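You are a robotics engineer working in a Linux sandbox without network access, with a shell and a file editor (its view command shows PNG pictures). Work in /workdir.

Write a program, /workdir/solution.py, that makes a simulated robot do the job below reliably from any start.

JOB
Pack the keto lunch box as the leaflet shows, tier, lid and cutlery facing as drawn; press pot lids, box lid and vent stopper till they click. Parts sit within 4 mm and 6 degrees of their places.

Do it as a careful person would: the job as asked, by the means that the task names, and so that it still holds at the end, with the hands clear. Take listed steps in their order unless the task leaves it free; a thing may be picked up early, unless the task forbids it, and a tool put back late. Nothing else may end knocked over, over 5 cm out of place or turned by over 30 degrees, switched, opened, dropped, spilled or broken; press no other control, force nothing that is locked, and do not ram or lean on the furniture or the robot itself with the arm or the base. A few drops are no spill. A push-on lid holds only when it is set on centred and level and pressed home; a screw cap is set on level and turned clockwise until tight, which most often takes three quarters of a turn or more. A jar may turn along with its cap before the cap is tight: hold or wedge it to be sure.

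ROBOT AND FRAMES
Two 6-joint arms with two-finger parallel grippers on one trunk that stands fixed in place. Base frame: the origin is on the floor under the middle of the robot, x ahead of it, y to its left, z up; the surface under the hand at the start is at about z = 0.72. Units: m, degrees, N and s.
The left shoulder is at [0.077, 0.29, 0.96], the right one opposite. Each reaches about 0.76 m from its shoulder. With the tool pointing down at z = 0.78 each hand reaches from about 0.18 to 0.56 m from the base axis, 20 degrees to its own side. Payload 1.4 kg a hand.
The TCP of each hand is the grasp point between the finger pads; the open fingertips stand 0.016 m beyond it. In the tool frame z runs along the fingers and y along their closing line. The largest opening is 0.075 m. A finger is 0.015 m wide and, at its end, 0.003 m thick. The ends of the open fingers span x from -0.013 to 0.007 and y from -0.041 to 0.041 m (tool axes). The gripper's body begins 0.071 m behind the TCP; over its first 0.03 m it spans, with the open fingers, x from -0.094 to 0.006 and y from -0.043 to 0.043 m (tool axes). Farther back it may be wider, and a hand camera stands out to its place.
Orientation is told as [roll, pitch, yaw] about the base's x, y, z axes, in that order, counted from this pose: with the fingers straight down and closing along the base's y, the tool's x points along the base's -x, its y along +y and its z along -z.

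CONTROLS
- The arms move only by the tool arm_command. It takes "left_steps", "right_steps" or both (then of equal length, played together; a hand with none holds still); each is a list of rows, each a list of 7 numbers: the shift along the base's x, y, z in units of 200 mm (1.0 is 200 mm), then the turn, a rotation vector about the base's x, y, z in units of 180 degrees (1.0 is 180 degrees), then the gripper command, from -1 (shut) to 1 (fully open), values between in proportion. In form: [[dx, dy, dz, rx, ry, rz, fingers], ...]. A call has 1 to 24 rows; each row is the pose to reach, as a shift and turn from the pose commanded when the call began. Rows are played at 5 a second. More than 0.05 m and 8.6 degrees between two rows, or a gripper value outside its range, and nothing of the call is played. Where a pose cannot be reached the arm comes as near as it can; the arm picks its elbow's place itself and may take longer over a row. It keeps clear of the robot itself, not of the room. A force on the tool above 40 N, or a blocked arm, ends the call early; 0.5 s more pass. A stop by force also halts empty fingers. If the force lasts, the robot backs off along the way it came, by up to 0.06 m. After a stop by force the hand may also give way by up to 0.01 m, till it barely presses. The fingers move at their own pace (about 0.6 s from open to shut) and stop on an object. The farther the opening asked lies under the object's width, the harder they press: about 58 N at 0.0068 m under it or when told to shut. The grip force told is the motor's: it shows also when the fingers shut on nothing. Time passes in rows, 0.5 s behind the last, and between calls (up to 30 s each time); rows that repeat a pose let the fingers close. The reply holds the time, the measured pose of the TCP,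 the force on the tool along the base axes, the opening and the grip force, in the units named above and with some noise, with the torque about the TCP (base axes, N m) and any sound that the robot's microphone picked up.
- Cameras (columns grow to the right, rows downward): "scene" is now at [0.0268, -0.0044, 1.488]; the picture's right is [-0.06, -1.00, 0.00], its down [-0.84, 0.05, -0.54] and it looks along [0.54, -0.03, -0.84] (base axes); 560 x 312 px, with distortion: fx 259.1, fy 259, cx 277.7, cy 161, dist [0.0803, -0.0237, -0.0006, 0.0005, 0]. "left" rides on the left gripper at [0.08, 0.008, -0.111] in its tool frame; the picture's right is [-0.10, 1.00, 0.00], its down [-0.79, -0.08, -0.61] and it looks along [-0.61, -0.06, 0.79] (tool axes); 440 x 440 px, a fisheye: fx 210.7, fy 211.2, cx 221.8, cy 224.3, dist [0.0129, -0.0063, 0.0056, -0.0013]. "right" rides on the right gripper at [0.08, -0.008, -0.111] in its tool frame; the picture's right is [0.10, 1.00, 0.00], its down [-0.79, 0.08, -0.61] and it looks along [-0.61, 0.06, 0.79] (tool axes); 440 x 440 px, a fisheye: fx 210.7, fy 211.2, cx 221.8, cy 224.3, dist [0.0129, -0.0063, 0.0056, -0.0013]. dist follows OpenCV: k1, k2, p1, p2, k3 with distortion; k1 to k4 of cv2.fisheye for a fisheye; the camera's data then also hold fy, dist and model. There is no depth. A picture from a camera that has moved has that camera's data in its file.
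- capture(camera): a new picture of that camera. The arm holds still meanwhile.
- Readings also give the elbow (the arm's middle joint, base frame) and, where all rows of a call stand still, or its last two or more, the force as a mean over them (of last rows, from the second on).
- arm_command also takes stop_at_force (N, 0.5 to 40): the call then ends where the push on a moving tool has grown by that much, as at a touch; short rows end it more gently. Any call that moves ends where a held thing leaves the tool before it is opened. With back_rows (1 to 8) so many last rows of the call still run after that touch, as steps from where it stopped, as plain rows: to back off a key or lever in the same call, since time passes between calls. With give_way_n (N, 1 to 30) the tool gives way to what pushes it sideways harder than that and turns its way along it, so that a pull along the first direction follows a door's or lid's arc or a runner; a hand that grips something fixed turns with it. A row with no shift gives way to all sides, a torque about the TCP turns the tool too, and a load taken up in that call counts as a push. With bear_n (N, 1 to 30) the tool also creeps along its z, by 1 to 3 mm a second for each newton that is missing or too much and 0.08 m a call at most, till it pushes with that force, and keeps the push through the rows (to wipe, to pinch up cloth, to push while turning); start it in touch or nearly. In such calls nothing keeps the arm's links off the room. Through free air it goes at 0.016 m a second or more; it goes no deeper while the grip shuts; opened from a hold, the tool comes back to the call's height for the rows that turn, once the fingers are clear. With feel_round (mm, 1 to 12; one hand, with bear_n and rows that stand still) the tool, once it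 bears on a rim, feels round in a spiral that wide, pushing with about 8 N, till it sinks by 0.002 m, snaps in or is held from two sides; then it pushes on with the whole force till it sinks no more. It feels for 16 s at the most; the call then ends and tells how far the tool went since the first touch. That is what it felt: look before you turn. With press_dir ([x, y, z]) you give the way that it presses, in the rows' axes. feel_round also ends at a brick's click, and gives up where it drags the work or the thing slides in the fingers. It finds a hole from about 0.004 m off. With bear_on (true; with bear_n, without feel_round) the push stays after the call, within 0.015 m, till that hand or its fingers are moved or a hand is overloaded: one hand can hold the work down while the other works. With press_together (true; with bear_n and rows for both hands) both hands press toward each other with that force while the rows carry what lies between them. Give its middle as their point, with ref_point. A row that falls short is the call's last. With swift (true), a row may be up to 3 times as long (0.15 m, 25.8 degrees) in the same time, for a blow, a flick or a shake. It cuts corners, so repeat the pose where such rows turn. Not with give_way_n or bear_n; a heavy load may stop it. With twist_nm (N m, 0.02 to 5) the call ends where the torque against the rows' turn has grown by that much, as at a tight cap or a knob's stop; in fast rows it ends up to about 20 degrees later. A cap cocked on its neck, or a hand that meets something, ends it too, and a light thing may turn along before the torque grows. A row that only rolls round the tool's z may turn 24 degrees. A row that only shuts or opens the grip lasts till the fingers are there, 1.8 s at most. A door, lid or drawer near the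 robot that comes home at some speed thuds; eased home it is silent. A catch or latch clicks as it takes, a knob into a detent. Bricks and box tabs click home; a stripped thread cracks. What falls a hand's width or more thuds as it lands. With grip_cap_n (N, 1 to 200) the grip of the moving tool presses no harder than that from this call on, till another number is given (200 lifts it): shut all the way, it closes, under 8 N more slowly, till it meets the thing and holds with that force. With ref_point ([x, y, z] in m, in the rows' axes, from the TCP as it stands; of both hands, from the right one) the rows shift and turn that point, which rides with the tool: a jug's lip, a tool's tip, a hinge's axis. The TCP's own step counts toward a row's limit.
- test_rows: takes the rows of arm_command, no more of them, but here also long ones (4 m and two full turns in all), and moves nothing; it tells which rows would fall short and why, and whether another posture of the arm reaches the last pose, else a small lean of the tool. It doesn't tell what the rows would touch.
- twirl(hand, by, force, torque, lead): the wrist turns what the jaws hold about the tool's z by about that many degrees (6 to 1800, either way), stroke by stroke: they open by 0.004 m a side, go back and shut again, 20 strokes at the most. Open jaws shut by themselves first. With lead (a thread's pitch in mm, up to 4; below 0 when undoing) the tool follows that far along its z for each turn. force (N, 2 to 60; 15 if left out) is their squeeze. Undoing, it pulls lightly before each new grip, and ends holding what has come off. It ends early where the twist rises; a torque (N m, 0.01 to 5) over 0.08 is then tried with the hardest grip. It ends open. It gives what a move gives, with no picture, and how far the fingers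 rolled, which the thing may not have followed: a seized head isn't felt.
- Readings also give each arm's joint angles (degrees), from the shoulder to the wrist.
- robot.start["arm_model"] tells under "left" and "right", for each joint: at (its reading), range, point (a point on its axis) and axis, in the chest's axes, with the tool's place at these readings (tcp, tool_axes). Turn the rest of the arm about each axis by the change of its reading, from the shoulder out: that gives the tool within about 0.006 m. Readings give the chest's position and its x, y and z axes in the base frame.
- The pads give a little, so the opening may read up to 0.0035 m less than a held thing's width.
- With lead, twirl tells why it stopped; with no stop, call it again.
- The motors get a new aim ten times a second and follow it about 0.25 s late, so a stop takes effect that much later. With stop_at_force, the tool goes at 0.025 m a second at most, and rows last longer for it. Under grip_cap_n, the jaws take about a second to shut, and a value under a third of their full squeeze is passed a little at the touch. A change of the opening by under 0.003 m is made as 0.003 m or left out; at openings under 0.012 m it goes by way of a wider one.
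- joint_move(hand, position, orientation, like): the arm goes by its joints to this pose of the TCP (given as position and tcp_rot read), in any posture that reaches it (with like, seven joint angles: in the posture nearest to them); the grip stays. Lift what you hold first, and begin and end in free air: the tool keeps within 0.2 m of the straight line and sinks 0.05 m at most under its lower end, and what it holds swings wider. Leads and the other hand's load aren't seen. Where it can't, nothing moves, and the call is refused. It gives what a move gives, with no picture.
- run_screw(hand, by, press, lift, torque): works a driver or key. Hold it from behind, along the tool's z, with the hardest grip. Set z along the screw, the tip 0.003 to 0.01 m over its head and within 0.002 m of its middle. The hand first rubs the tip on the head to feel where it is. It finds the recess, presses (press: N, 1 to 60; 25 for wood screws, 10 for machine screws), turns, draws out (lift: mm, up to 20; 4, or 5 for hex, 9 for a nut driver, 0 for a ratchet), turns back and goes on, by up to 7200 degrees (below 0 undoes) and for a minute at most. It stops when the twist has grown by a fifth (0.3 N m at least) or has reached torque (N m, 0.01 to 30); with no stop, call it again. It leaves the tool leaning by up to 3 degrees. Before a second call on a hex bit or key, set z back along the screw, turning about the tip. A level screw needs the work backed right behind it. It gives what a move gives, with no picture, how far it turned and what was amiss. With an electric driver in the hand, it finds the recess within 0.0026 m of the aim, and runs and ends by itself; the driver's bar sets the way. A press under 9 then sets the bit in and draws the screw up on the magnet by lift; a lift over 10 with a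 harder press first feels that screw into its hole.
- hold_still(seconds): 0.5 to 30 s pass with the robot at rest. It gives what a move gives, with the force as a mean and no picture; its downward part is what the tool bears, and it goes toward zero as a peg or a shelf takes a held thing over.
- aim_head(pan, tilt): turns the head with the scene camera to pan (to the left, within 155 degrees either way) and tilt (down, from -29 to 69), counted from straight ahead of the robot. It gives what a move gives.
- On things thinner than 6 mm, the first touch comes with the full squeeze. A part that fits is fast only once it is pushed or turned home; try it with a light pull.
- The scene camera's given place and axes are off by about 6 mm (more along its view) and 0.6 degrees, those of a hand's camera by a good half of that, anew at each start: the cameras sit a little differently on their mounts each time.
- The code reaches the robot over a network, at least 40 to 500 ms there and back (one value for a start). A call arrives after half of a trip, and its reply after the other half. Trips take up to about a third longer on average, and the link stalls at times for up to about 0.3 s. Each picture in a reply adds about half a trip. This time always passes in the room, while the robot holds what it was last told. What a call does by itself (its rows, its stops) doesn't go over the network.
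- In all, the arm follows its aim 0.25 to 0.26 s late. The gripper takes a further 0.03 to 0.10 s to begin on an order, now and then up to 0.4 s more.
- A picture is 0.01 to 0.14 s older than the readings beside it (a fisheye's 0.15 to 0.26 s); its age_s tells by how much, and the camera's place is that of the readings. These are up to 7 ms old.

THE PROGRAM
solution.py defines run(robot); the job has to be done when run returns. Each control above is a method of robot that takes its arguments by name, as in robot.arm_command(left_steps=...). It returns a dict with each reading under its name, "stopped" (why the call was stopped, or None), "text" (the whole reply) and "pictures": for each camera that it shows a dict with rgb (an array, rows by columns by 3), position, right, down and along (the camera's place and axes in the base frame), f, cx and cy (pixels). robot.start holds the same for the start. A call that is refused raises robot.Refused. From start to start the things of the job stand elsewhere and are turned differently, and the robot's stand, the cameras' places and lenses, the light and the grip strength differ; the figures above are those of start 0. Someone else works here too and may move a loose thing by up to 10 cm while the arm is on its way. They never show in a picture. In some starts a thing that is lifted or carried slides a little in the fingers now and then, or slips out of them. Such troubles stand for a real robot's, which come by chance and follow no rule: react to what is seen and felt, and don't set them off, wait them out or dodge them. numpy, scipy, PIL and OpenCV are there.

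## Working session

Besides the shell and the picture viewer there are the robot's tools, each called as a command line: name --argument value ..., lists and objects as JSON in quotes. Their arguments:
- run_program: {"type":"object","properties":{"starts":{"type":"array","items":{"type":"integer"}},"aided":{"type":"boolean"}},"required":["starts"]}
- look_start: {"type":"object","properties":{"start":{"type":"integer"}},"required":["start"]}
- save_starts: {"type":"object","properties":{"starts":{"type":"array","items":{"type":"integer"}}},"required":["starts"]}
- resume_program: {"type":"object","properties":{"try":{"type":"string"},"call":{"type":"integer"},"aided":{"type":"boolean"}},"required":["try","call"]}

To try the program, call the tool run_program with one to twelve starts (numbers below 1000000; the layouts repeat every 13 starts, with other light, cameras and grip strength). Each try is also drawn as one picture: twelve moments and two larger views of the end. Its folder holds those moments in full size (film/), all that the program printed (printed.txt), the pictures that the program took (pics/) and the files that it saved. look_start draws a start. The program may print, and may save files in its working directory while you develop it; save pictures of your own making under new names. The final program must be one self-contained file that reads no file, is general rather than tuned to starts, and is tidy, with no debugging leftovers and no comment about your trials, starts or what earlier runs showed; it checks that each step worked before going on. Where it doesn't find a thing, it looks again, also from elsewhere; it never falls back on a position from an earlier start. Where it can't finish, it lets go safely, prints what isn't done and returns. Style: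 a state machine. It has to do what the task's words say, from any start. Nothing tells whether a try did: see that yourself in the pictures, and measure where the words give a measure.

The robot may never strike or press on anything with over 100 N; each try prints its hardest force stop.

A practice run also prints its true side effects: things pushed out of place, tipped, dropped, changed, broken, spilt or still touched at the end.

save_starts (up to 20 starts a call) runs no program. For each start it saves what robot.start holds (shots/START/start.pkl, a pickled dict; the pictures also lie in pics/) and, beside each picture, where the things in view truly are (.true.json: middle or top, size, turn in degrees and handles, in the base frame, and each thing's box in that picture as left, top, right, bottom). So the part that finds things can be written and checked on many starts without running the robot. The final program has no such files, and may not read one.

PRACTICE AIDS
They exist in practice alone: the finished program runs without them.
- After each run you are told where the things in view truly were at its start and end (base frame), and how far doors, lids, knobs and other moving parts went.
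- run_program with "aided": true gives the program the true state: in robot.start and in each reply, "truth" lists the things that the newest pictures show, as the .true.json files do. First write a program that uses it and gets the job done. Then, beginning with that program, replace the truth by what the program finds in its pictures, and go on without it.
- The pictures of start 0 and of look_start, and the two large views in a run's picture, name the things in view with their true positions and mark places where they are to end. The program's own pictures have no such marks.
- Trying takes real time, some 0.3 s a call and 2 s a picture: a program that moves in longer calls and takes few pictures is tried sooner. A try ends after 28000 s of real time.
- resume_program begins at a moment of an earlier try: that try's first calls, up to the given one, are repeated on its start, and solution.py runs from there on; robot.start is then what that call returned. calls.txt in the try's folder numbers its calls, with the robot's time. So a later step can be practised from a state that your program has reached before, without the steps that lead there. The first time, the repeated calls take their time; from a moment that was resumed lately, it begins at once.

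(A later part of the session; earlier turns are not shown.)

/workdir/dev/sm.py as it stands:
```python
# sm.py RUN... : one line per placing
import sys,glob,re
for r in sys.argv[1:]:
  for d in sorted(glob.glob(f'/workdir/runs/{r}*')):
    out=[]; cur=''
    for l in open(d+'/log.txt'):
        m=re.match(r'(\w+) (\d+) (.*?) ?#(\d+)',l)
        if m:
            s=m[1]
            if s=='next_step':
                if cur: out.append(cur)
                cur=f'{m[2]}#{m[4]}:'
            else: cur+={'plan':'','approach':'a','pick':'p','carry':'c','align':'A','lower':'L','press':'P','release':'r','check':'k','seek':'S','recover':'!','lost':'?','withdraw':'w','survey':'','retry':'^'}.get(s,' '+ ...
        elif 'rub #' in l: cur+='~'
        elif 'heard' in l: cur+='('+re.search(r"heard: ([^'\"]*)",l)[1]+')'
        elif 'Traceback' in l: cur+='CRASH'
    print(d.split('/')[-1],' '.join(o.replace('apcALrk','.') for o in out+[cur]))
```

run_program --starts '[50,51,52,53,54,55,56,57,58,59,60,61]' --aided true

```text
start 50: the program ran to its end; ended at 3371 s after 937 calls; force stops 0; side effects: lb tier on the floor; picture: runs/026_start50/film.png
truly, at the start (base frame, m): upper tier middle [0.562, 0.21, 0.752], turned -2.0 degrees; dip pot middle [0.56, -0.394, 0.748], turned -90.0 degrees; hard boiled egg middle [0.56, -0.242, 0.758], turned -90.0 degrees; hard boiled egg middle [0.56, -0.318, 0.758], turned -90.0 degrees; dip pot middle [0.56, -0.47, 0.748], turned -90.0 degrees; waxed cheese round middle [0.637, -0.242, 0.737], turned -90.0 degrees; waxed cheese round middle [0.637, -0.318, 0.737], turned -90.0 degrees; almond cup middle [0.475, -0.56, 0.742], turned -90.0 degrees; lunch fork middle [0.388, 0.028, 0.739], turned -90.0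 degrees; lunch spoon middle [0.388, -0.128, 0.739], turned -90.0 degrees; divider middle [0.446, 0.002, 0.758], turned -90.0 degrees; divider middle [0.486, 0.002, 0.758], turned -90.0 degrees; ice pack middle [0.475, -0.442, 0.737], turned 0.0 degrees; egg cradle middle [0.474, -0.28, 0.752], turned 0.0 degrees; olive cup middle [0.555, -0.56, 0.742], turned -90.0 degrees; blueberry cup middle [0.635, -0.56, 0.742], turned -90.0 degrees
truly, at the end (base frame, m): upper tier middle [0.284, 0.236, 0.024], turned -37.0 degrees; dip pot middle [0.367, -0.299, 0.744], turned -74.0 degrees; hard boiled egg middle [0.292, -0.377, 0.753], turned -14.0 degrees; hard boiled egg middle [0.364, -0.38, 0.754], turned -94.0 degrees; dip pot middle [0.295, -0.297, 0.744], turned -3.0 degrees; waxed cheese round middle [0.316, 0.055, 0.729], turned -41.0 degrees; waxed cheese round middle [0.366, -0.461, 0.741], turned -102.0 degrees; almond cup middle [0.475, -0.56, 0.742], turned -90.0 degrees; lunch fork middle [0.388, 0.028, 0.739], turned -90.0 degrees; lunch spoon middle [0.388, -0.128, 0.739], turned -90.0 degrees; divider middle [0.329, -0.339, 0.754], turned 177.0 degrees; divider middle [0.325, -0.419, 0.754], turned 177.0 degrees; ice pack middle [0.29, -0.458, 0.772], turned 87.0 degrees; egg cradle middle [0.328, -0.379, 0.748], turned -93.0 degrees; olive cup middle [0.555, -0.56, 0.742], turned -90.0 degrees; blueberry cup middle [0.635, -0.56, 0.742], turned -90.0 degrees
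SKIPPED 2
SKIPPED 7
SKIPPED 8
SKIPPED 13
done 21 real 5201

start 51: the program ran to its end; ended at 3389 s after 1009 calls; force stops 0; side effects: none; picture: runs/026_start51/film.png
truly, at the start (base frame, m): upper tier middle [0.55, 0.204, 0.752], turned -1.0 degrees; dip pot middle [0.566, -0.401, 0.748], turned -91.0 degrees; hard boiled egg middle [0.569, -0.249, 0.758], turned -91.0 degrees; hard boiled egg middle [0.567, -0.325, 0.758], turned -91.0 degrees; dip pot middle [0.564, -0.477, 0.748], turned -91.0 degrees; waxed cheese round middle [0.646, -0.251, 0.737], turned -91.0 degrees; waxed cheese round middle [0.644, -0.327, 0.737], turned -91.0 degrees; almond cup middle [0.478, -0.565, 0.742], turned -91.0 degrees; lunch fork middle [0.388, 0.028, 0.739], turned -90.0 degrees; lunch spoon middle [0.388, -0.128, 0.739], turned -90.0 degrees; divider middle [0.446, 0.002, 0.758], turned -90.0 degrees; divider middle [0.486, 0.002, 0.758], turned -90.0 degrees; ice pack middle [0.48, -0.447, 0.737], turned -1.0 degrees; egg cradle middle [0.482, -0.285, 0.752], turned -1.0 degrees; olive cup middle [0.558, -0.567, 0.742], turned -91.0 degrees; blueberry cup middle [0.638, -0.568, 0.742], turned -91.0 degrees
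truly, at the end (base frame, m): upper tier middle [0.333, -0.383, 0.81], turned -91.0 degrees; almond cup middle [0.333, -0.306, 0.809], turned -12.0 degrees; lunch fork middle [0.286, -0.381, 0.848], turned -91.0 degrees; lunch spoon middle [0.378, -0.382, 0.848], turned -91.0 degrees; lunch box lid middle [0.333, -0.383, 0.843], turned -91.0 degrees; vent stopper middle [0.331, -0.479, 0.847], turned -139.0 degrees; lunch box middle [0.334, -0.383, 0.756], turned -91.0 degrees; snack board middle [0.561, -0.407, 0.73], turned -91.0 degrees; lid board middle [0.552, 0.298, 0.724], turned -91.0 degrees
done 21 real 5143

start 52: the program ran to its end; ended at 2423 s after 750 calls; force stops 0; side effects: none; picture: runs/026_start52/film.png
truly, at the start (base frame, m): upper tier middle [0.549, 0.213, 0.752], turned -5.0 degrees; dip pot middle [0.56, -0.394, 0.748], turned -90.0 degrees; hard boiled egg middle [0.56, -0.242, 0.758], turned -90.0 degrees; hard boiled egg middle [0.56, -0.318, 0.758], turned -90.0 degrees; dip pot middle [0.56, -0.47, 0.748], turned -90.0 degrees; waxed cheese round middle [0.637, -0.242, 0.737], turned -90.0 degrees; waxed cheese round middle [0.637, -0.318, 0.737], turned -90.0 degrees; almond cup middle [0.475, -0.56, 0.742], turned -90.0 degrees; lunch fork middle [0.388, 0.028, 0.739], turned -90.0 degrees; lunch spoon middle [0.388, -0.128, 0.739], turned -90.0 degrees; divider middle [0.446, 0.002, 0.758], turned -90.0 degrees; divider middle [0.486, 0.002, 0.758], turned -90.0 degrees; ice pack middle [0.475, -0.442, 0.737], turned 0.0 degrees; egg cradle middle [0.474, -0.28, 0.752], turned 0.0 degrees; olive cup middle [0.555, -0.56, 0.742], turned -90.0 degrees; blueberry cup middle [0.635, -0.56,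 0.742], turned -90.0 degrees
truly, at the end (base frame, m): upper tier middle [0.328, -0.378, 0.81], turned -91.0 degrees; almond cup middle [0.328, -0.299, 0.809], turned -150.0 degrees; lunch fork middle [0.281, -0.376, 0.848], turned -91.0 degrees; lunch spoon middle [0.373, -0.378, 0.848], turned -91.0 degrees; lunch box lid middle [0.328, -0.378, 0.843], turned -91.0 degrees; vent stopper middle [0.326, -0.474, 0.847], turned -139.0 degrees; lunch box middle [0.328, -0.377, 0.756], turned -91.0 degrees; snack board middle [0.555, -0.4, 0.73], turned -90.0 degrees; lid board middle [0.556, 0.306, 0.724], turned -95.0 degrees
done 21 real 3797

start 53: the program ran to its end; ended at 3065 s after 891 calls; force stops 0; side effects: none; picture: runs/026_start53/film.png
truly, at the start (base frame, m): upper tier middle [0.566, 0.215, 0.752], turned -9.0 degrees; dip pot middle [0.56, -0.394, 0.748], turned -90.0 degrees; hard boiled egg middle [0.56, -0.242, 0.758], turned -90.0 degrees; hard boiled egg middle [0.56, -0.318, 0.758], turned -90.0 degrees; dip pot middle [0.56, -0.47, 0.748], turned -90.0 degrees; waxed cheese round middle [0.637, -0.242, 0.737], turned -90.0 degrees; waxed cheese round middle [0.637, -0.318, 0.737], turned -90.0 degrees; almond cup middle [0.475, -0.56, 0.742], turned -90.0 degrees; lunch fork middle [0.388, 0.028, 0.739], turned -90.0 degrees; lunch spoon middle [0.388, -0.128, 0.739], turned -90.0 degrees; divider middle [0.446, 0.002, 0.758], turned -90.0 degrees; divider middle [0.486, 0.002, 0.758], turned -90.0 degrees; ice pack middle [0.475, -0.442, 0.737], turned 0.0 degrees; egg cradle middle [0.474, -0.28, 0.752], turned 0.0 degrees; olive cup middle [0.555, -0.56, 0.742], turned -90.0 degrees; blueberry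 cup middle [0.635, -0.56, 0.742], turned -90.0 degrees
truly, at the end (base frame, m): upper tier middle [0.337, -0.375, 0.81], turned -90.0 degrees; almond cup middle [0.337, -0.297, 0.809], turned -140.0 degrees; lunch fork middle [0.291, -0.376, 0.848], turned -90.0 degrees; lunch spoon middle [0.382, -0.377, 0.848], turned -91.0 degrees; lunch box lid middle [0.337, -0.375, 0.843], turned -91.0 degrees; vent stopper middle [0.335, -0.471, 0.847], turned -139.0 degrees; lunch box middle [0.336, -0.375, 0.756], turned -90.0 degrees; snack board middle [0.555, -0.4, 0.73], turned -90.0 degrees; lid board middle [0.58, 0.308, 0.724], turned -99.0 degrees
done 21 real 4714

start 54: the program ran to its end; ended at 2844 s after 866 calls; force stops 0; side effects: none; picture: runs/026_start54/film.png
truly, at the start (base frame, m): upper tier middle [0.575, 0.214, 0.752], turned 6.0 degrees; dip pot middle [0.56, -0.394, 0.748], turned -90.0 degrees; hard boiled egg middle [0.56, -0.242, 0.758], turned -90.0 degrees; hard boiled egg middle [0.56, -0.318, 0.758], turned -90.0 degrees; dip pot middle [0.56, -0.47, 0.748], turned -90.0 degrees; waxed cheese round middle [0.637, -0.242, 0.737], turned -90.0 degrees; waxed cheese round middle [0.637, -0.318, 0.737], turned -90.0 degrees; almond cup middle [0.475, -0.56, 0.742], turned -90.0 degrees; lunch fork middle [0.388, 0.028, 0.739], turned -90.0 degrees; lunch spoon middle [0.388, -0.128, 0.739], turned -90.0 degrees; divider middle [0.446, 0.002, 0.758], turned -90.0 degrees; divider middle [0.486, 0.002, 0.758], turned -90.0 degrees; ice pack middle [0.475, -0.442, 0.737], turned 0.0 degrees; egg cradle middle [0.474, -0.28, 0.752], turned 0.0 degrees; olive cup middle [0.555, -0.56, 0.742], turned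 -90.0 degrees; blueberry cup middle [0.635, -0.56, 0.742], turned -90.0 degrees
truly, at the end (base frame, m): upper tier middle [0.337, -0.377, 0.81], turned -91.0 degrees; lunch fork middle [0.291, -0.376, 0.848], turned -91.0 degrees; lunch spoon middle [0.382, -0.378, 0.848], turned -91.0 degrees; lunch box lid middle [0.337, -0.377, 0.843], turned -91.0 degrees; vent stopper middle [0.336, -0.473, 0.847], turned -139.0 degrees; lunch box middle [0.337, -0.376, 0.756], turned -91.0 degrees; snack board middle [0.555, -0.4, 0.73], turned -90.0 degrees; lid board middle [0.566, 0.308, 0.724], turned -84.0 degrees
may not be home: olive cup
done 21 real 4468

start 55: the program ran to its end; ended at 1062 s after 361 calls; force stops 0; side effects: none; picture: runs/026_start55/film.png
truly, at the start (base frame, m): upper tier middle [0.549, 0.196, 0.752], turned -1.0 degrees; dip pot middle [0.56, -0.394, 0.748], turned -90.0 degrees; hard boiled egg middle [0.56, -0.242, 0.758], turned -90.0 degrees; hard boiled egg middle [0.56, -0.318, 0.758], turned -90.0 degrees; dip pot middle [0.56, -0.47, 0.748], turned -90.0 degrees; waxed cheese round middle [0.637, -0.242, 0.737], turned -90.0 degrees; waxed cheese round middle [0.637, -0.318, 0.737], turned -90.0 degrees; almond cup middle [0.475, -0.56, 0.742], turned -90.0 degrees; lunch fork middle [0.388, 0.028, 0.739], turned -90.0 degrees; lunch spoon middle [0.388, -0.128, 0.739], turned -90.0 degrees; divider middle [0.446, 0.002, 0.758], turned -90.0 degrees; divider middle [0.486, 0.002, 0.758], turned -90.0 degrees; ice pack middle [0.475, -0.442, 0.737], turned 0.0 degrees; egg cradle middle [0.474, -0.28, 0.752], turned 0.0 degrees; olive cup middle [0.555, -0.56, 0.742], turned -90.0 degrees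; blueberry cup middle [0.635, -0.56, 0.742], turned -90.0 degrees
truly, at the end (base frame, m): upper tier middle [0.549, 0.196, 0.752], turned -1.0 degrees; dip pot middle [0.56, -0.394, 0.748], turned -90.0 degrees; hard boiled egg middle [0.56, -0.242, 0.758], turned -90.0 degrees; hard boiled egg middle [0.56, -0.318, 0.758], turned -90.0 degrees; dip pot middle [0.56, -0.47, 0.748], turned -90.0 degrees; waxed cheese round middle [0.637, -0.242, 0.737], turned -90.0 degrees; waxed cheese round middle [0.637, -0.318, 0.737], turned -90.0 degrees; almond cup middle [0.475, -0.56, 0.742], turned -90.0 degrees; lunch fork middle [0.388, 0.028, 0.739], turned -90.0 degrees; lunch spoon middle [0.388, -0.128, 0.739], turned -90.0 degrees; divider middle [0.446, 0.003, 0.758], turned -90.0 degrees; divider middle [0.489, 0.016, 0.758], turned -90.0 degrees; ice pack middle [0.29, -0.445, 0.769], turned 94.0 degrees; egg cradle middle [0.308, -0.359, 0.748], turned -87.0 degrees; olive cup middle [0.555, -0.56, 0.742], turned -90.0 degrees; blueberry cup middle [0.635, -0.56, 0.742], turned -90.0 degrees
not done: ice pack, pot, pot, egg, egg, cheese, cheese, pot lid, pot lid, divider, divider, tier, almond cup, olive cup, blueberry cup, lid, stopper, spoon, fork
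done 2 real 1597

start 56: the program ran to its end; ended at 2543 s after 811 calls; force stops 0; side effects: none; picture: runs/026_start56/film.png
truly, at the start (base frame, m): upper tier middle [0.543, 0.211, 0.752], turned -5.0 degrees; dip pot middle [0.551, -0.397, 0.748], turned -90.0 degrees; hard boiled egg middle [0.551, -0.245, 0.758], turned -90.0 degrees; hard boiled egg middle [0.551, -0.321, 0.758], turned -90.0 degrees; dip pot middle [0.551, -0.473, 0.748], turned -90.0 degrees; waxed cheese round middle [0.628, -0.245, 0.737], turned -90.0 degrees; waxed cheese round middle [0.628, -0.321, 0.737], turned -90.0 degrees; almond cup middle [0.465, -0.563, 0.742], turned -90.0 degrees; lunch fork middle [0.388, 0.028, 0.739], turned -90.0 degrees; lunch spoon middle [0.388, -0.128, 0.739], turned -90.0 degrees; divider middle [0.446, 0.002, 0.758], turned -90.0 degrees; divider middle [0.486, 0.002, 0.758], turned -90.0 degrees; ice pack middle [0.466, -0.445, 0.737], turned 0.0 degrees; egg cradle middle [0.465, -0.283, 0.752], turned 0.0 degrees; olive cup middle [0.545, -0.563, 0.742], turned -90.0 degrees; blueberry cup middle [0.625, -0.563, 0.742], turned -90.0 degrees
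truly, at the end (base frame, m): upper tier middle [0.331, -0.377, 0.81], turned -90.0 degrees; lunch fork middle [0.284, -0.377, 0.848], turned -90.0 degrees; lunch spoon middle [0.376, -0.376, 0.848], turned -90.0 degrees; lunch box lid middle [0.331, -0.377, 0.843], turned -90.0 degrees; vent stopper middle [0.331, -0.473, 0.847], turned -151.0 degrees; lunch box middle [0.332, -0.376, 0.756], turned -90.0 degrees; snack board middle [0.546, -0.403, 0.73], turned -90.0 degrees; lid board middle [0.551, 0.305, 0.724], turned -95.0 degrees
done 21 real 4047

start 57: the program ran to its end; ended at 3221 s after 992 calls; force stops 0; side effects: none; picture: runs/026_start57/film.png
truly, at the start (base frame, m): upper tier middle [0.579, 0.209, 0.752], turned 4.0 degrees; dip pot middle [0.56, -0.394, 0.748], turned -90.0 degrees; hard boiled egg middle [0.56, -0.242, 0.758], turned -90.0 degrees; hard boiled egg middle [0.56, -0.318, 0.758], turned -90.0 degrees; dip pot middle [0.56, -0.47, 0.748], turned -90.0 degrees; waxed cheese round middle [0.637, -0.242, 0.737], turned -90.0 degrees; waxed cheese round middle [0.637, -0.318, 0.737], turned -90.0 degrees; almond cup middle [0.475, -0.56, 0.742], turned -90.0 degrees; lunch fork middle [0.388, 0.028, 0.739], turned -90.0 degrees; lunch spoon middle [0.388, -0.128, 0.739], turned -90.0 degrees; divider middle [0.446, 0.002, 0.758], turned -90.0 degrees; divider middle [0.486, 0.002, 0.758], turned -90.0 degrees; ice pack middle [0.475, -0.442, 0.737], turned 0.0 degrees; egg cradle middle [0.474, -0.28, 0.752], turned 0.0 degrees; olive cup middle [0.555, -0.56, 0.742], turned -90.0 degrees; blueberry cup middle [0.635, -0.56, 0.742], turned -90.0 degrees
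truly, at the end (base frame, m): upper tier middle [0.33, -0.373, 0.81], turned -90.0 degrees; lunch fork middle [0.285, -0.373, 0.848], turned -89.0 degrees; lunch spoon middle [0.375, -0.372, 0.848], turned -90.0 degrees; lunch box lid middle [0.33, -0.373, 0.843], turned -90.0 degrees; vent stopper middle [0.33, -0.469, 0.847], turned -139.0 degrees; lunch box middle [0.331, -0.374, 0.756], turned -90.0 degrees; snack board middle [0.555, -0.4, 0.73], turned -90.0 degrees; lid board middle [0.572, 0.303, 0.724], turned -86.0 degrees
done 21 real 4990

start 58: the program ran to its end; ended at 2349 s after 730 calls; force stops 0; side effects: none; picture: runs/026_start58/film.png
truly, at the start (base frame, m): upper tier middle [0.52, 0.214, 0.752], turned -7.0 degrees; dip pot middle [0.552, -0.399, 0.748], turned -91.0 degrees; hard boiled egg middle [0.556, -0.247, 0.758], turned -91.0 degrees; hard boiled egg middle [0.554, -0.323, 0.758], turned -91.0 degrees; dip pot middle [0.551, -0.475, 0.748], turned -91.0 degrees; waxed cheese round middle [0.633, -0.249, 0.737], turned -91.0 degrees; waxed cheese round middle [0.631, -0.325, 0.737], turned -91.0 degrees; almond cup middle [0.463, -0.563, 0.742], turned -91.0 degrees; lunch fork middle [0.388, 0.028, 0.739], turned -90.0 degrees; lunch spoon middle [0.388, -0.128, 0.739], turned -90.0 degrees; divider middle [0.446, 0.002, 0.758], turned -90.0 degrees; divider middle [0.486, 0.002, 0.758], turned -90.0 degrees; ice pack middle [0.466, -0.445, 0.737], turned -1.0 degrees; egg cradle middle [0.469, -0.283, 0.752], turned -1.0 degrees; olive cup middle [0.543, -0.565, 0.742], turned -91.0 degrees; blueberry cup middle [0.623, -0.567, 0.742], turned -91.0 degrees
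truly, at the end (base frame, m): upper tier middle [0.334, -0.372, 0.81], turned -90.0 degrees; lunch fork middle [0.287, -0.374, 0.848], turned -90.0 degrees; lunch spoon middle [0.38, -0.374, 0.848], turned -90.0 degrees; lunch box lid middle [0.334, -0.372, 0.843], turned -90.0 degrees; vent stopper middle [0.334, -0.468, 0.847], turned -139.0 degrees; lunch box middle [0.333, -0.372, 0.756], turned -90.0 degrees; snack board middle [0.547, -0.405, 0.73], turned -91.0 degrees; lid board middle [0.532, 0.307, 0.724], turned -97.0 degrees
done 21 real 3553

start 59: the program ran to its end; ended at 2751 s after 858 calls; force stops 0; side effects: none; picture: runs/026_start59/film.png
truly, at the start (base frame, m): upper tier middle [0.579, 0.208, 0.752], turned -2.0 degrees; dip pot middle [0.56, -0.394, 0.748], turned -90.0 degrees; hard boiled egg middle [0.56, -0.242, 0.758], turned -90.0 degrees; hard boiled egg middle [0.56, -0.318, 0.758], turned -90.0 degrees; dip pot middle [0.56, -0.47, 0.748], turned -90.0 degrees; waxed cheese round middle [0.637, -0.242, 0.737], turned -90.0 degrees; waxed cheese round middle [0.637, -0.318, 0.737], turned -90.0 degrees; almond cup middle [0.475, -0.56, 0.742], turned -90.0 degrees; lunch fork middle [0.388, 0.028, 0.739], turned -90.0 degrees; lunch spoon middle [0.388, -0.128, 0.739], turned -90.0 degrees; divider middle [0.446, 0.002, 0.758], turned -90.0 degrees; divider middle [0.486, 0.002, 0.758], turned -90.0 degrees; ice pack middle [0.475, -0.442, 0.737], turned 0.0 degrees; egg cradle middle [0.474, -0.28, 0.752], turned 0.0 degrees; olive cup middle [0.555, -0.56, 0.742], turned -90.0 degrees; blueberry cup middle [0.635, -0.56, 0.742], turned -90.0 degrees
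truly, at the end (base frame, m): upper tier middle [0.339, -0.375, 0.81], turned -90.0 degrees; lunch fork middle [0.292, -0.375, 0.848], turned -90.0 degrees; lunch spoon middle [0.384, -0.375, 0.848], turned -90.0 degrees; divider middle [0.459, 0.003, 0.743], turned -90.0 degrees; lunch box lid middle [0.339, -0.375, 0.843], turned -90.0 degrees; vent stopper middle [0.338, -0.471, 0.847], turned -139.0 degrees; lunch box middle [0.339, -0.374, 0.756], turned -90.0 degrees; snack board middle [0.555, -0.4, 0.73], turned -90.0 degrees; lid board middle [0.582, 0.302, 0.724], turned -92.0 degrees
SKIPPED 12
done 21 real 4062

start 60: the program ran to its end; ended at 2778 s after 827 calls; force stops 0; side effects: none; picture: runs/026_start60/film.png
truly, at the start (base frame, m): upper tier middle [0.54, 0.2, 0.752], turned -1.0 degrees; dip pot middle [0.527, -0.401, 0.748], turned -87.0 degrees; hard boiled egg middle [0.518, -0.25, 0.758], turned -87.0 degrees; hard boiled egg middle [0.522, -0.325, 0.758], turned -87.0 degrees; dip pot middle [0.532, -0.477, 0.748], turned -87.0 degrees; waxed cheese round middle [0.595, -0.245, 0.737], turned -87.0 degrees; waxed cheese round middle [0.599, -0.321, 0.737], turned -87.0 degrees; almond cup middle [0.452, -0.572, 0.742], turned -87.0 degrees; lunch fork middle [0.388, 0.028, 0.739], turned -90.0 degrees; lunch spoon middle [0.388, -0.128, 0.739], turned -90.0 degrees; divider middle [0.446, 0.002, 0.758], turned -90.0 degrees; divider middle [0.486, 0.002, 0.758], turned -90.0 degrees; ice pack middle [0.445, -0.454, 0.737], turned 3.0 degrees; egg cradle middle [0.434, -0.293, 0.752], turned 3.0 degrees; olive cup middle [0.532, -0.567, 0.742], turned -87.0 degrees; blueberry cup middle [0.612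, -0.562, 0.742], turned -87.0 degrees
truly, at the end (base frame, m): upper tier middle [0.298, -0.398, 0.81], turned -90.0 degrees; lunch fork middle [0.251, -0.398, 0.848], turned -90.0 degrees; lunch spoon middle [0.343, -0.398, 0.848], turned -90.0 degrees; divider middle [0.528, -0.009, 0.726], turned -91.0 degrees; lunch box lid middle [0.298, -0.398, 0.843], turned -90.0 degrees; vent stopper middle [0.297, -0.494, 0.847], turned -149.0 degrees; lunch box middle [0.298, -0.398, 0.756], turned -90.0 degrees; snack board middle [0.522, -0.408, 0.73], turned -87.0 degrees; lid board middle [0.542, 0.294, 0.724], turned -91.0 degrees
SKIPPED 12
done 21 real 4189

start 61: the program ran to its end; ended at 2689 s after 849 calls; force stops 0; side effects: none; picture: runs/026_start61/film.png
truly, at the start (base frame, m): upper tier middle [0.56, 0.199, 0.752], turned 1.0 degrees; dip pot middle [0.543, -0.402, 0.748], turned -90.0 degrees; hard boiled egg middle [0.544, -0.25, 0.758], turned -90.0 degrees; hard boiled egg middle [0.543, -0.326, 0.758], turned -90.0 degrees; dip pot middle [0.543, -0.478, 0.748], turned -90.0 degrees; waxed cheese round middle [0.621, -0.251, 0.737], turned -90.0 degrees; waxed cheese round middle [0.62, -0.327, 0.737], turned -90.0 degrees; almond cup middle [0.458, -0.568, 0.742], turned -90.0 degrees; lunch fork middle [0.388, 0.028, 0.739], turned -90.0 degrees; lunch spoon middle [0.388, -0.128, 0.739], turned -90.0 degrees; divider middle [0.446, 0.002, 0.758], turned -90.0 degrees; divider middle [0.486, 0.002, 0.758], turned -90.0 degrees; ice pack middle [0.458, -0.45, 0.737], turned 0.0 degrees; egg cradle middle [0.457, -0.288, 0.752], turned 0.0 degrees; olive cup middle [0.538, -0.568, 0.742], turned -90.0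 degrees; blueberry cup middle [0.618, -0.569, 0.742], turned -90.0 degrees
truly, at the end (base frame, m): upper tier middle [0.323, -0.369, 0.81], turned -90.0 degrees; lunch fork middle [0.276, -0.368, 0.848], turned -90.0 degrees; lunch spoon middle [0.368, -0.368, 0.848], turned -90.0 degrees; lunch box lid middle [0.323, -0.369, 0.843], turned -90.0 degrees; vent stopper middle [0.322, -0.465, 0.847], turned -149.0 degrees; lunch box middle [0.322, -0.369, 0.756], turned -90.0 degrees; snack board middle [0.538, -0.408, 0.73], turned -90.0 degrees; lid board middle [0.559, 0.293, 0.724], turned -89.0 degrees
done 21 real 4177
```

```bash
cd /workdir && python3 dev/sm.py 026; grep -H "^FORCE" runs/026*/log.txt | cut -c10-
```

```text
026_start50 0#15:. 1#40:. 2#65:ap 2#69:ap 2#74:apcA?cALrk 2#110:ap 2#115:. 2#162:a 2#164:ap 2#169:ap 2#173:ap 2#178:ap 2#183:ap 2#187:a 2#189: give_up 3#189:. 4#215:. 5#247:. 6#272:. 7#298:. 7#332:a 7#335:S 7#337:ap 7#341:ap 7#345:a 7#347:S 7#351: 7#351:S 7#353: 7#353:S 7#355: 7#355: give_up 8#355:. 8#380:. 8#404:. 8#429:. 8#453:. 8#479:. 8#503:. 8#528:. 8#551:. 8#575:. 8#598:. 8#623:. 8#647: give_up 9#647:. 9#670:apcAL~P(snap)rk 10#704:. 10#728:apcA^ALP(snap)rk 11#765:apcA^ALrk 12#803:apcAL~rk 13#843:apcALr(thud)k 13#868:a 13#872:S 13#892:S 13#914:S 13#936: give_up 21#936: finish park
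026_start51 0#15:. 1#40:. 2#64:. 2#91:ap^ALrk 3#117:. 4#144:. 5#172:. 6#200:. 7#231:apcAL~^AL~^AL~^AL~?cALrk 7#323:apcAL~^AL~^AL~^AL~rk 8#407:. 9#438:. 9#460:apcALP(snap)rk 10#493:. 10#517:apcALP(snap)rk 2#550:ap 2#554:ap^ALrk 7#581:ap^ALrk 8#606:ap^ALrk 11#630:. 12#662:apcA^ALrk 13#701:. 13#727:. 14#760:. 15#787:. 16#815:. 17#846:ap 17#854:a 17#856:. 17#882:apcA^ALP(snap)rk 18#923:apcALP(snap)rk 19#951:. 20#981:. 21#1008: finish park
026_start52 0#15:. 1#38:. 2#65:. 3#97:. 4#122:. 5#150:. 6#176:. 7#206:. 8#237:. 9#267:. 9#292:apcAL~P(snap)rk 10#327:. 10#351:apcALP(snap)rk 11#388:. 12#422:apcA^ALrk 13#459:. 13#483:. 14#511:. 15#538:. 16#570:. 17#597:. 17#622:apcA^ALP(snap)rk 18#662:apcALP(snap)rk 19#690:. 20#720:. 21#749: finish park
026_start53 0#15:apc!?w 0#32:S 0#39:. 1#63:. 2#90:. 2#119:ap^ALrk 3#148:. 4#176:. 5#207:. 6#236:. 7#266:apcAL~rk 8#300:apc!?w 8#324:S 8#326:apcAL~rk 9#362:. 9#387:apcAL~P(snap)rk 10#425:. 10#449:apcALP(snap)rk 11#482:. 12#515:apcA^ALrk 13#554:. 13#578:. 14#609:. 15#639:. 16#668:. 17#701:apc!?w 17#718:S 17#724:. 17#747:apcA^ALP(snap)rk 18#789:apcALP(snap)rk 19#818:. 20#855:. 21#890: finish park
026_start54 0#15:. 1#38:. 2#62:. 3#87:. 4#114:. 5#140:. 6#169:. 7#194:. 8#222:ap 8#227:. 9#254:. 9#278:apcA^AL~Prk 9#323:ap^ALP(snap)rk 10#350:. 10#375:apcALP(snap)rk 11#407:apcA^ALrk 12#448:. 13#482:. 13#508:. 14#537:S 14#539:. 15#565:. 15#598:ap^ALrk 15#624:ap^ALrk 15#650: give_up 16#650:ap 16#654:. 17#682:. 17#708:apcALP(snap)rk 18#742:apcALP(snap)rk 19#772:. 20#801:apcA?cALrk 20#836:. 21#865: finish park
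026_start55 0#15:. 1#39:. 2#63:ap 2#67:a 2#69:apcA?cALrk 2#102:ap 2#106:apcA?cALrk 2#140:ap 2#144:apcAL~^ALrk 2#214:a 2#216:S 2#222:apcAL!cAL!cAL!cA!cA!cA!cA!cA!cA!cA!cA!cA!cA! finish put_back let_go park
026_start56 0#15:. 1#40:. 2#67:. 3#92:. 4#121:. 5#151:. 6#180:. 7#213:ap 7#219:. 8#245:. 9#279:. 9#303:apcALP(snap)rk 10#337:. 10#361:apcALP(snap)rk 11#394:. 12#427:apcA?cALrk 12#471:. 13#511:. 13#536:apcA^ALrk 14#574:. 15#603:. 16#631:. 17#660:. 17#685:apcALP(snap)rk 18#723:apcALP(snap)rk 19#752:. 20#781:. 21#810: finish park
026_start57 0#15:. 1#39:. 2#63:. 2#95:ap^ALrk 3#121:. 4#147:apcA?cALrk 4#188:. 5#217:. 6#243:. 7#273:apcAL~^AL~^AL~^AL~?cALrk 7#360:apcAL~^AL~^AL~^AL~rk 8#436:. 9#469:. 9#494:apcAL~P(snap)rk 10#530:. 10#555:apcALP(snap)rk 11#589:apcA^ALrk 12#630:apw 12#644:. 13#678:. 13#702:. 14#737:. 15#766:. 16#801:. 17#831:. 17#856:apcALP(snap)rk 18#893:apcALP(snap)rk 19#926:apcA^ALrk 20#961:. 21#991: finish park
026_start58 0#15:. 1#38:. 2#65:. 3#94:. 4#121:. 5#147:. 6#173:. 7#201:. 8#232:. 9#262:. 9#285:apcALP(snap)rk 10#314:. 10#339:apcAL~P(snap)rk 11#373:. 12#404:apcA^ALrk 13#442:. 13#466:. 14#493:. 15#520:. 16#547:. 17#577:. 17#602:apcALP(snap)rk 18#638:apcA^ALP(snap)rk 19#673:. 20#700:. 21#729: finish park
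026_start59 0#15:. 1#39:. 2#69:. 3#99:. 4#124:. 5#157:. 6#183:. 7#213:. 8#243:. 9#273:. 9#296:apcALP(snap)rk 10#329:. 10#356:apcALP(snap)rk 11#387:apcA^ALrk 12#427:apcA?cALrk 12#460:apw 12#471:apw 12#480:apw 12#489:apw 12#498:apw 12#507:apw 12#516:apw 12#525:apw 12#535:apw 12#546:apw 12#555:apw 12#565: give_up 13#565:. 13#592:apcA^ALrk 14#626:. 15#655:. 16#680:. 17#707:. 17#733:apcALP(snap)rk 18#768:apcALP(snap)rk 19#797:. 20#828:. 21#857: finish park
026_start60 0#15:. 1#38:. 2#68:. 3#93:. 4#120:. 5#146:. 6#173:. 7#204:. 8#235:. 9#266:. 9#288:apcAL~P(snap)rk 10#322:. 10#346:apcAL~P(snap)rk 11#382:. 12#416:apw 12#430:apcA?cALrk 12#477:apw 12#488:a 12#490:a 12#492:S 12#499: 12#499:S 12#506: 12#506:S 12#513: 12#513:S 12#520: give_up 13#520:. 13#544:. 14#578:S 14#580:. 15#605:. 16#637:ap 16#641:a 16#643:. 17#672:. 17#697:apcALP(snap)rk 18#733:apcALP(snap)rk 19#760:apcA^ALrk 20#794:. 21#826: finish park
026_start61 0#15:. 1#40:. 2#64:. 2#92:ap^ALrk 3#121:. 2#154:ap^ALrk 4#180:. 5#208:. 6#234:. 7#262:apcAL~^ALrk 8#309:. 9#341:. 9#364:apcA^AL~P(snap)rk 10#411:. 10#437:apcALP(snap)rk 11#472:apcA^ALrk 12#509:. 13#540:. 13#565:. 14#593:. 15#622:apcAL~rk 16#662:. 17#693:. 17#717:apcALP(snap)rk 18#755:apcALP(snap)rk 19#785:. 20#813:. 21#848: finish park
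start50/log.txt:FORCE {11: 'retry', 10: 'retry'}
start50/log.txt:FORCED retry
start50/log.txt:FORCED retry
start51/log.txt:FORCE {12: 'retry', 17: 'retry'}
start51/log.txt:FORCE slant
start51/log.txt:FORCED retry
start51/log.txt:FORCED retry
start52/log.txt:FORCE {12: 'retry', 17: 'retry'}
start52/log.txt:FORCED retry
start52/log.txt:FORCED retry
start53/log.txt:FORCE {12: 'retry', 17: 'retry'}
start53/log.txt:FORCE slant
start53/log.txt:FORCED retry
start53/log.txt:FORCED retry
start54/log.txt:FORCE {11: 'retry', 9: 'retry', 20: 'lost'}
start54/log.txt:FORCE slant
start54/log.txt:FORCED retry
start54/log.txt:FORCED retry
start54/log.txt:FORCED lost
start55/log.txt:FORCE {11: 'lost', 17: 'retry'}
start55/log.txt:FORCE slant
start56/log.txt:FORCE {12: 'lost', 13: 'retry'}
start56/log.txt:FORCED lost
start56/log.txt:FORCED retry
start57/log.txt:FORCE {11: 'retry', 19: 'retry', 4: 'lost'}
start57/log.txt:FORCE slant
start57/log.txt:FORCED lost
start57/log.txt:FORCED retry
start57/log.txt:FORCED retry
start58/log.txt:FORCE {12: 'retry', 18: 'retry'}
start58/log.txt:FORCED retry
start58/log.txt:FORCED retry
start59/log.txt:FORCE {11: 'retry', 13: 'retry', 12: 'lost'}
start59/log.txt:FORCE slant
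start59/log.txt:FORCED retry
start59/log.txt:FORCED lost
start59/log.txt:FORCED retry
start60/log.txt:FORCE {12: 'lost', 19: 'retry'}
start60/log.txt:FORCED lost
start60/log.txt:FORCED retry
start61/log.txt:FORCE {11: 'retry', 9: 'retry'}
start61/log.txt:FORCE slant
start61/log.txt:FORCED retry
start61/log.txt:FORCED retry
```

```bash
cd /workdir && timeout 100 python3 dev/ck.py 026
```

```text
50 1 cradle #65 0.03 err [-1.2  4.3  0.4] tilt 0.0 / 0 off [-0.1  0.1 -0. ] [ 0.  -0.1 -0. ]
50 2 ice pack #162 2.57 err [ 56.6  -1.8 -43.4] tilt 0.2 / 43 off [-3.  -9.8  0. ] [0.  0.  8.7]
50 7 cheese #332 1.01 err [-9.  -1.9 10.9] tilt 0.4 / 29 off [-2.  -3.5 -0.2] [0.1 0.1 0.1]
51 2 ice pack #91 0.81 err [ 2.5 -0.6 -2.5] tilt 0.3 / 6 off [ 3.1 -1.  -0.1] [-0.2 -0.3 -0.2]
51 2 ice pack #117 0.5 err [ 2.5  0.1 -2.5] tilt 0.1 / 6 off [ 1.8 -0.8 -0.1] [-0.  -0.1  0.3]
51 7 cheese #407 0.49 err [ 0.5 -0.9 -1.6] tilt 0.2 / 6 off [2.  0.  0.2] [ 0.2  0.  -0.2]
51 8 cheese #438 0.31 err [ 0.3 -1.2 -1.3] tilt 0.3 / 6 off [ 1.  -0.7  0.2] [-0.1  0.3  0.4]
51 2 ice pack #581 0.53 err [-0.1 -1.2 -1.4] tilt 0.1 / 6 off [1.2 1.7 0.2] [-0.1 -0.1 -0.1]
51 7 cheese #606 0.27 err [ 0.  -1.4 -1.6] tilt 0.4 / 6 off [-0.2 -1.   0. ] [0.3 0.2 0.1]
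51 8 cheese #630 0.36 err [-0.4  0.5 -1.4] tilt 0.2 / 6 off [-0.9  1.2 -0. ] [-0.   0.   0.1]
53 2 ice pack #119 0.9 err [ 2.8 -0.3 -2.4] tilt 0.2 / 6 off [ 3.5 -1.   0. ] [-0.1 -0.1 -0.3]
53 2 ice pack #148 0.83 err [ 3.1 -0.4 -2.3] tilt 0.1 / 6 off [ 2.5 -2.2  0. ] [-0.1 -0.   0.1]
53 7 cheese #300 0.25 err [ 0.  -0.1 -1.9] tilt 0.3 / 6 off [ 0.8 -0.5  0. ] [ 0.2  0.1 -0.1]
53 8 cheese #362 0.1 err [-0.4 -0.7 -1.5] tilt 0.4 / 6 off [0.1 0.3 0.1] [-0.1  0.4  0.3]
54 1 cradle #62 0.28 err [2.8 0.7 0.3] tilt 0.2 / 0 off [-0.2 -1.  -0.1] [ 0.2 -0.   0.2]
54 2 ice pack #87 0.41 err [ 2.8 -0.   0.2] tilt 0.1 / 0 off [ 0.2  1.7 -0.2] [ 0.  0. -0.]
54 15 olive cup #598 0.87 err [0.  1.1 2.4] tilt 5.2 / 0 off [0.2 0.3 1.5] [ 0.  -5.2  0. ]
54 15 olive cup #624 2.11 err [-0.3  1.1  4.8] tilt 12.7 / 0 off [ 3.2 -0.1  4.3] [ -0.1 -12.7   0.1]
54 15 olive cup #650 2.13 err [-0.4  1.   4.9] tilt 12.8 / 0 off [3.4 0.  4.4] [ -0.1 -12.8   0.1]
55 1 cradle #63 0.19 err [-21.1  -1.9   0.4] tilt 0.1 / 0 off [ 0.3 -0.6 -0.2] [0.2 0.  0.3]
55 2 ice pack #214 0.55 err [ 21.1   2.  -41.6] tilt 0.2 / 40 off [0.6 2.1 0. ] [0.  0.  0.1]
56 5 egg #180 0.05 err [-0.5 -0.5 -0.4] tilt 0.1 / 3 off [ 0.1 -0.1  0. ] [ 0.   0.  -0.1]
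57 2 ice pack #95 0.95 err [ 2.6  0.  -2.5] tilt 0.1 / 6 off [3.7 0.8 0. ] [-0.2 -0.1  0. ]
57 2 ice pack #121 0.39 err [ 4.1  0.6 -2.4] tilt 0.1 / 6 off [ 1.3 -0.8 -0. ] [-0.  -0.   0.5]
57 5 egg #243 0.05 err [-2.7 -0.5  0.3] tilt 0.2 / 0 off [-0.1  0.2  0. ] [ 0.  -0.  -0.1]
57 6 egg #273 0.06 err [-3.   0.2 -0.7] tilt 0.2 / 0 off [ 0.1 -0.2  0.1] [-0.  0.  0.]
57 7 cheese #436 0.31 err [ 2.3 -0.9 -1.9] tilt 0.3 / 6 off [ 1.  -0.6  0.1] [ 0.2  0.1 -0.3]
57 8 cheese #469 0.44 err [ 2.7 -0.4 -1.6] tilt 0.4 / 6 off [ 0.9 -1.5  0.1] [-0.   0.3  0.2]
59 11 divider #427 0.12 err [-2.5  0.5  1.1] tilt 0.4 / 0 off [-0.4  0.4  0. ] [ 0.2  0.  -0.2]
61 2 ice pack #92 0.86 err [ 0.   0.3 -2.5] tilt 0.1 / 6 off [ 3.3 -0.9 -0.1] [-0.   0.   0.2]
61 2 ice pack #121 0.75 err [ 0.8  0.1 -2.4] tilt 0.1 / 6 off [ 2.2  2.  -0.1] [-0. -0.  0.]
61 2 ice pack #180 0.66 err [-0.1  0.  -2.1] tilt 0.1 / 6 off [ 2.2 -1.5 -0. ] [-0.1 -0.   0.4]
61 7 cheese #309 0.2 err [ 0.2 -0.3 -1.8] tilt 0.2 / 6 off [0.7 0.4 0. ] [0.1 0.1 0.1]
61 8 cheese #341 0.48 err [ 0.  -1.2 -1.6] tilt 0.4 / 6 off [ 0.3 -1.9  0. ] [0.  0.3 0.3]
cradle         12 mean [-1.1  0.3  0.4 -0.2 -0.5 -0.1  0.1  0. ] sd [6.1 1.4 0.1 0.3 0.6 0.  0.1 0. ]
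ice pack       18 mean [ 5.8 -0.1 -5.9  1.3 -0.4 -0.1  0.2  7.9] sd [13.2  0.8 13.   1.6  2.6  0.1  0.1 12.2]
pot            22 mean [-0.1 -0.   0.7 -0.5  0.1 -0.1  0.1  0. ] sd [0.7 0.4 0.1 0.4 0.5 0.1 0.1 0. ]
egg            22 mean [-0.2  0.1 -0.2  0.1  0.1  0.   0.2  0.6] sd [0.9 0.5 0.5 0.3 0.2 0.  0.1 0.8]
cheese         23 mean [-0.5 -0.3  0.3 -0.2 -0.6 -0.   0.2  3.9] sd [2.1 0.7 2.6 1.1 1.  0.1 0.1 6.1]
divider        20 mean [-0.5 -0.2  1.2 -0.5  0.1  0.   0.2  0. ] sd [0.8 0.5 0.3 0.5 0.4 0.  0.1 0. ]
tier           10 mean [ 0.   0.2  1.2  0.3 -0.1  0.   0.1  0. ] sd [0.4 0.5 0.2 0.2 0.5 0.1 0.1 0. ]
almond cup     10 mean [ 0.3  0.1  0.4 -0.   0.  -0.3  0.3  0. ] sd [0.5 0.4 0.4 0.8 0.4 0.1 0.1 0. ]
olive cup      12 mean [-0.   0.4  1.4 -0.2  0.1  0.7  2.7  0. ] sd [0.5 0.5 1.6 1.8 0.4 1.7 4.7 0. ]
blueberry cup  10 mean [ 0.6 -0.7  0.8 -0.1 -0.4 -0.2  0.2  0. ] sd [0.6 0.6 0.3 0.5 0.5 0.1 0.  0. ]
spoon          10 mean [-0.4  0.1  1.  -0.3 -0.5 -0.1  0.3  0. ] sd [0.3 0.7 0.2 0.9 0.3 0.  0.1 0. ]
fork           10 mean [-0.1  0.3  0.6 -0.2 -0.2 -0.   0.3  0. ] sd [0.2 0.5 0.3 0.8 0.5 0.  0.1 0. ]
```

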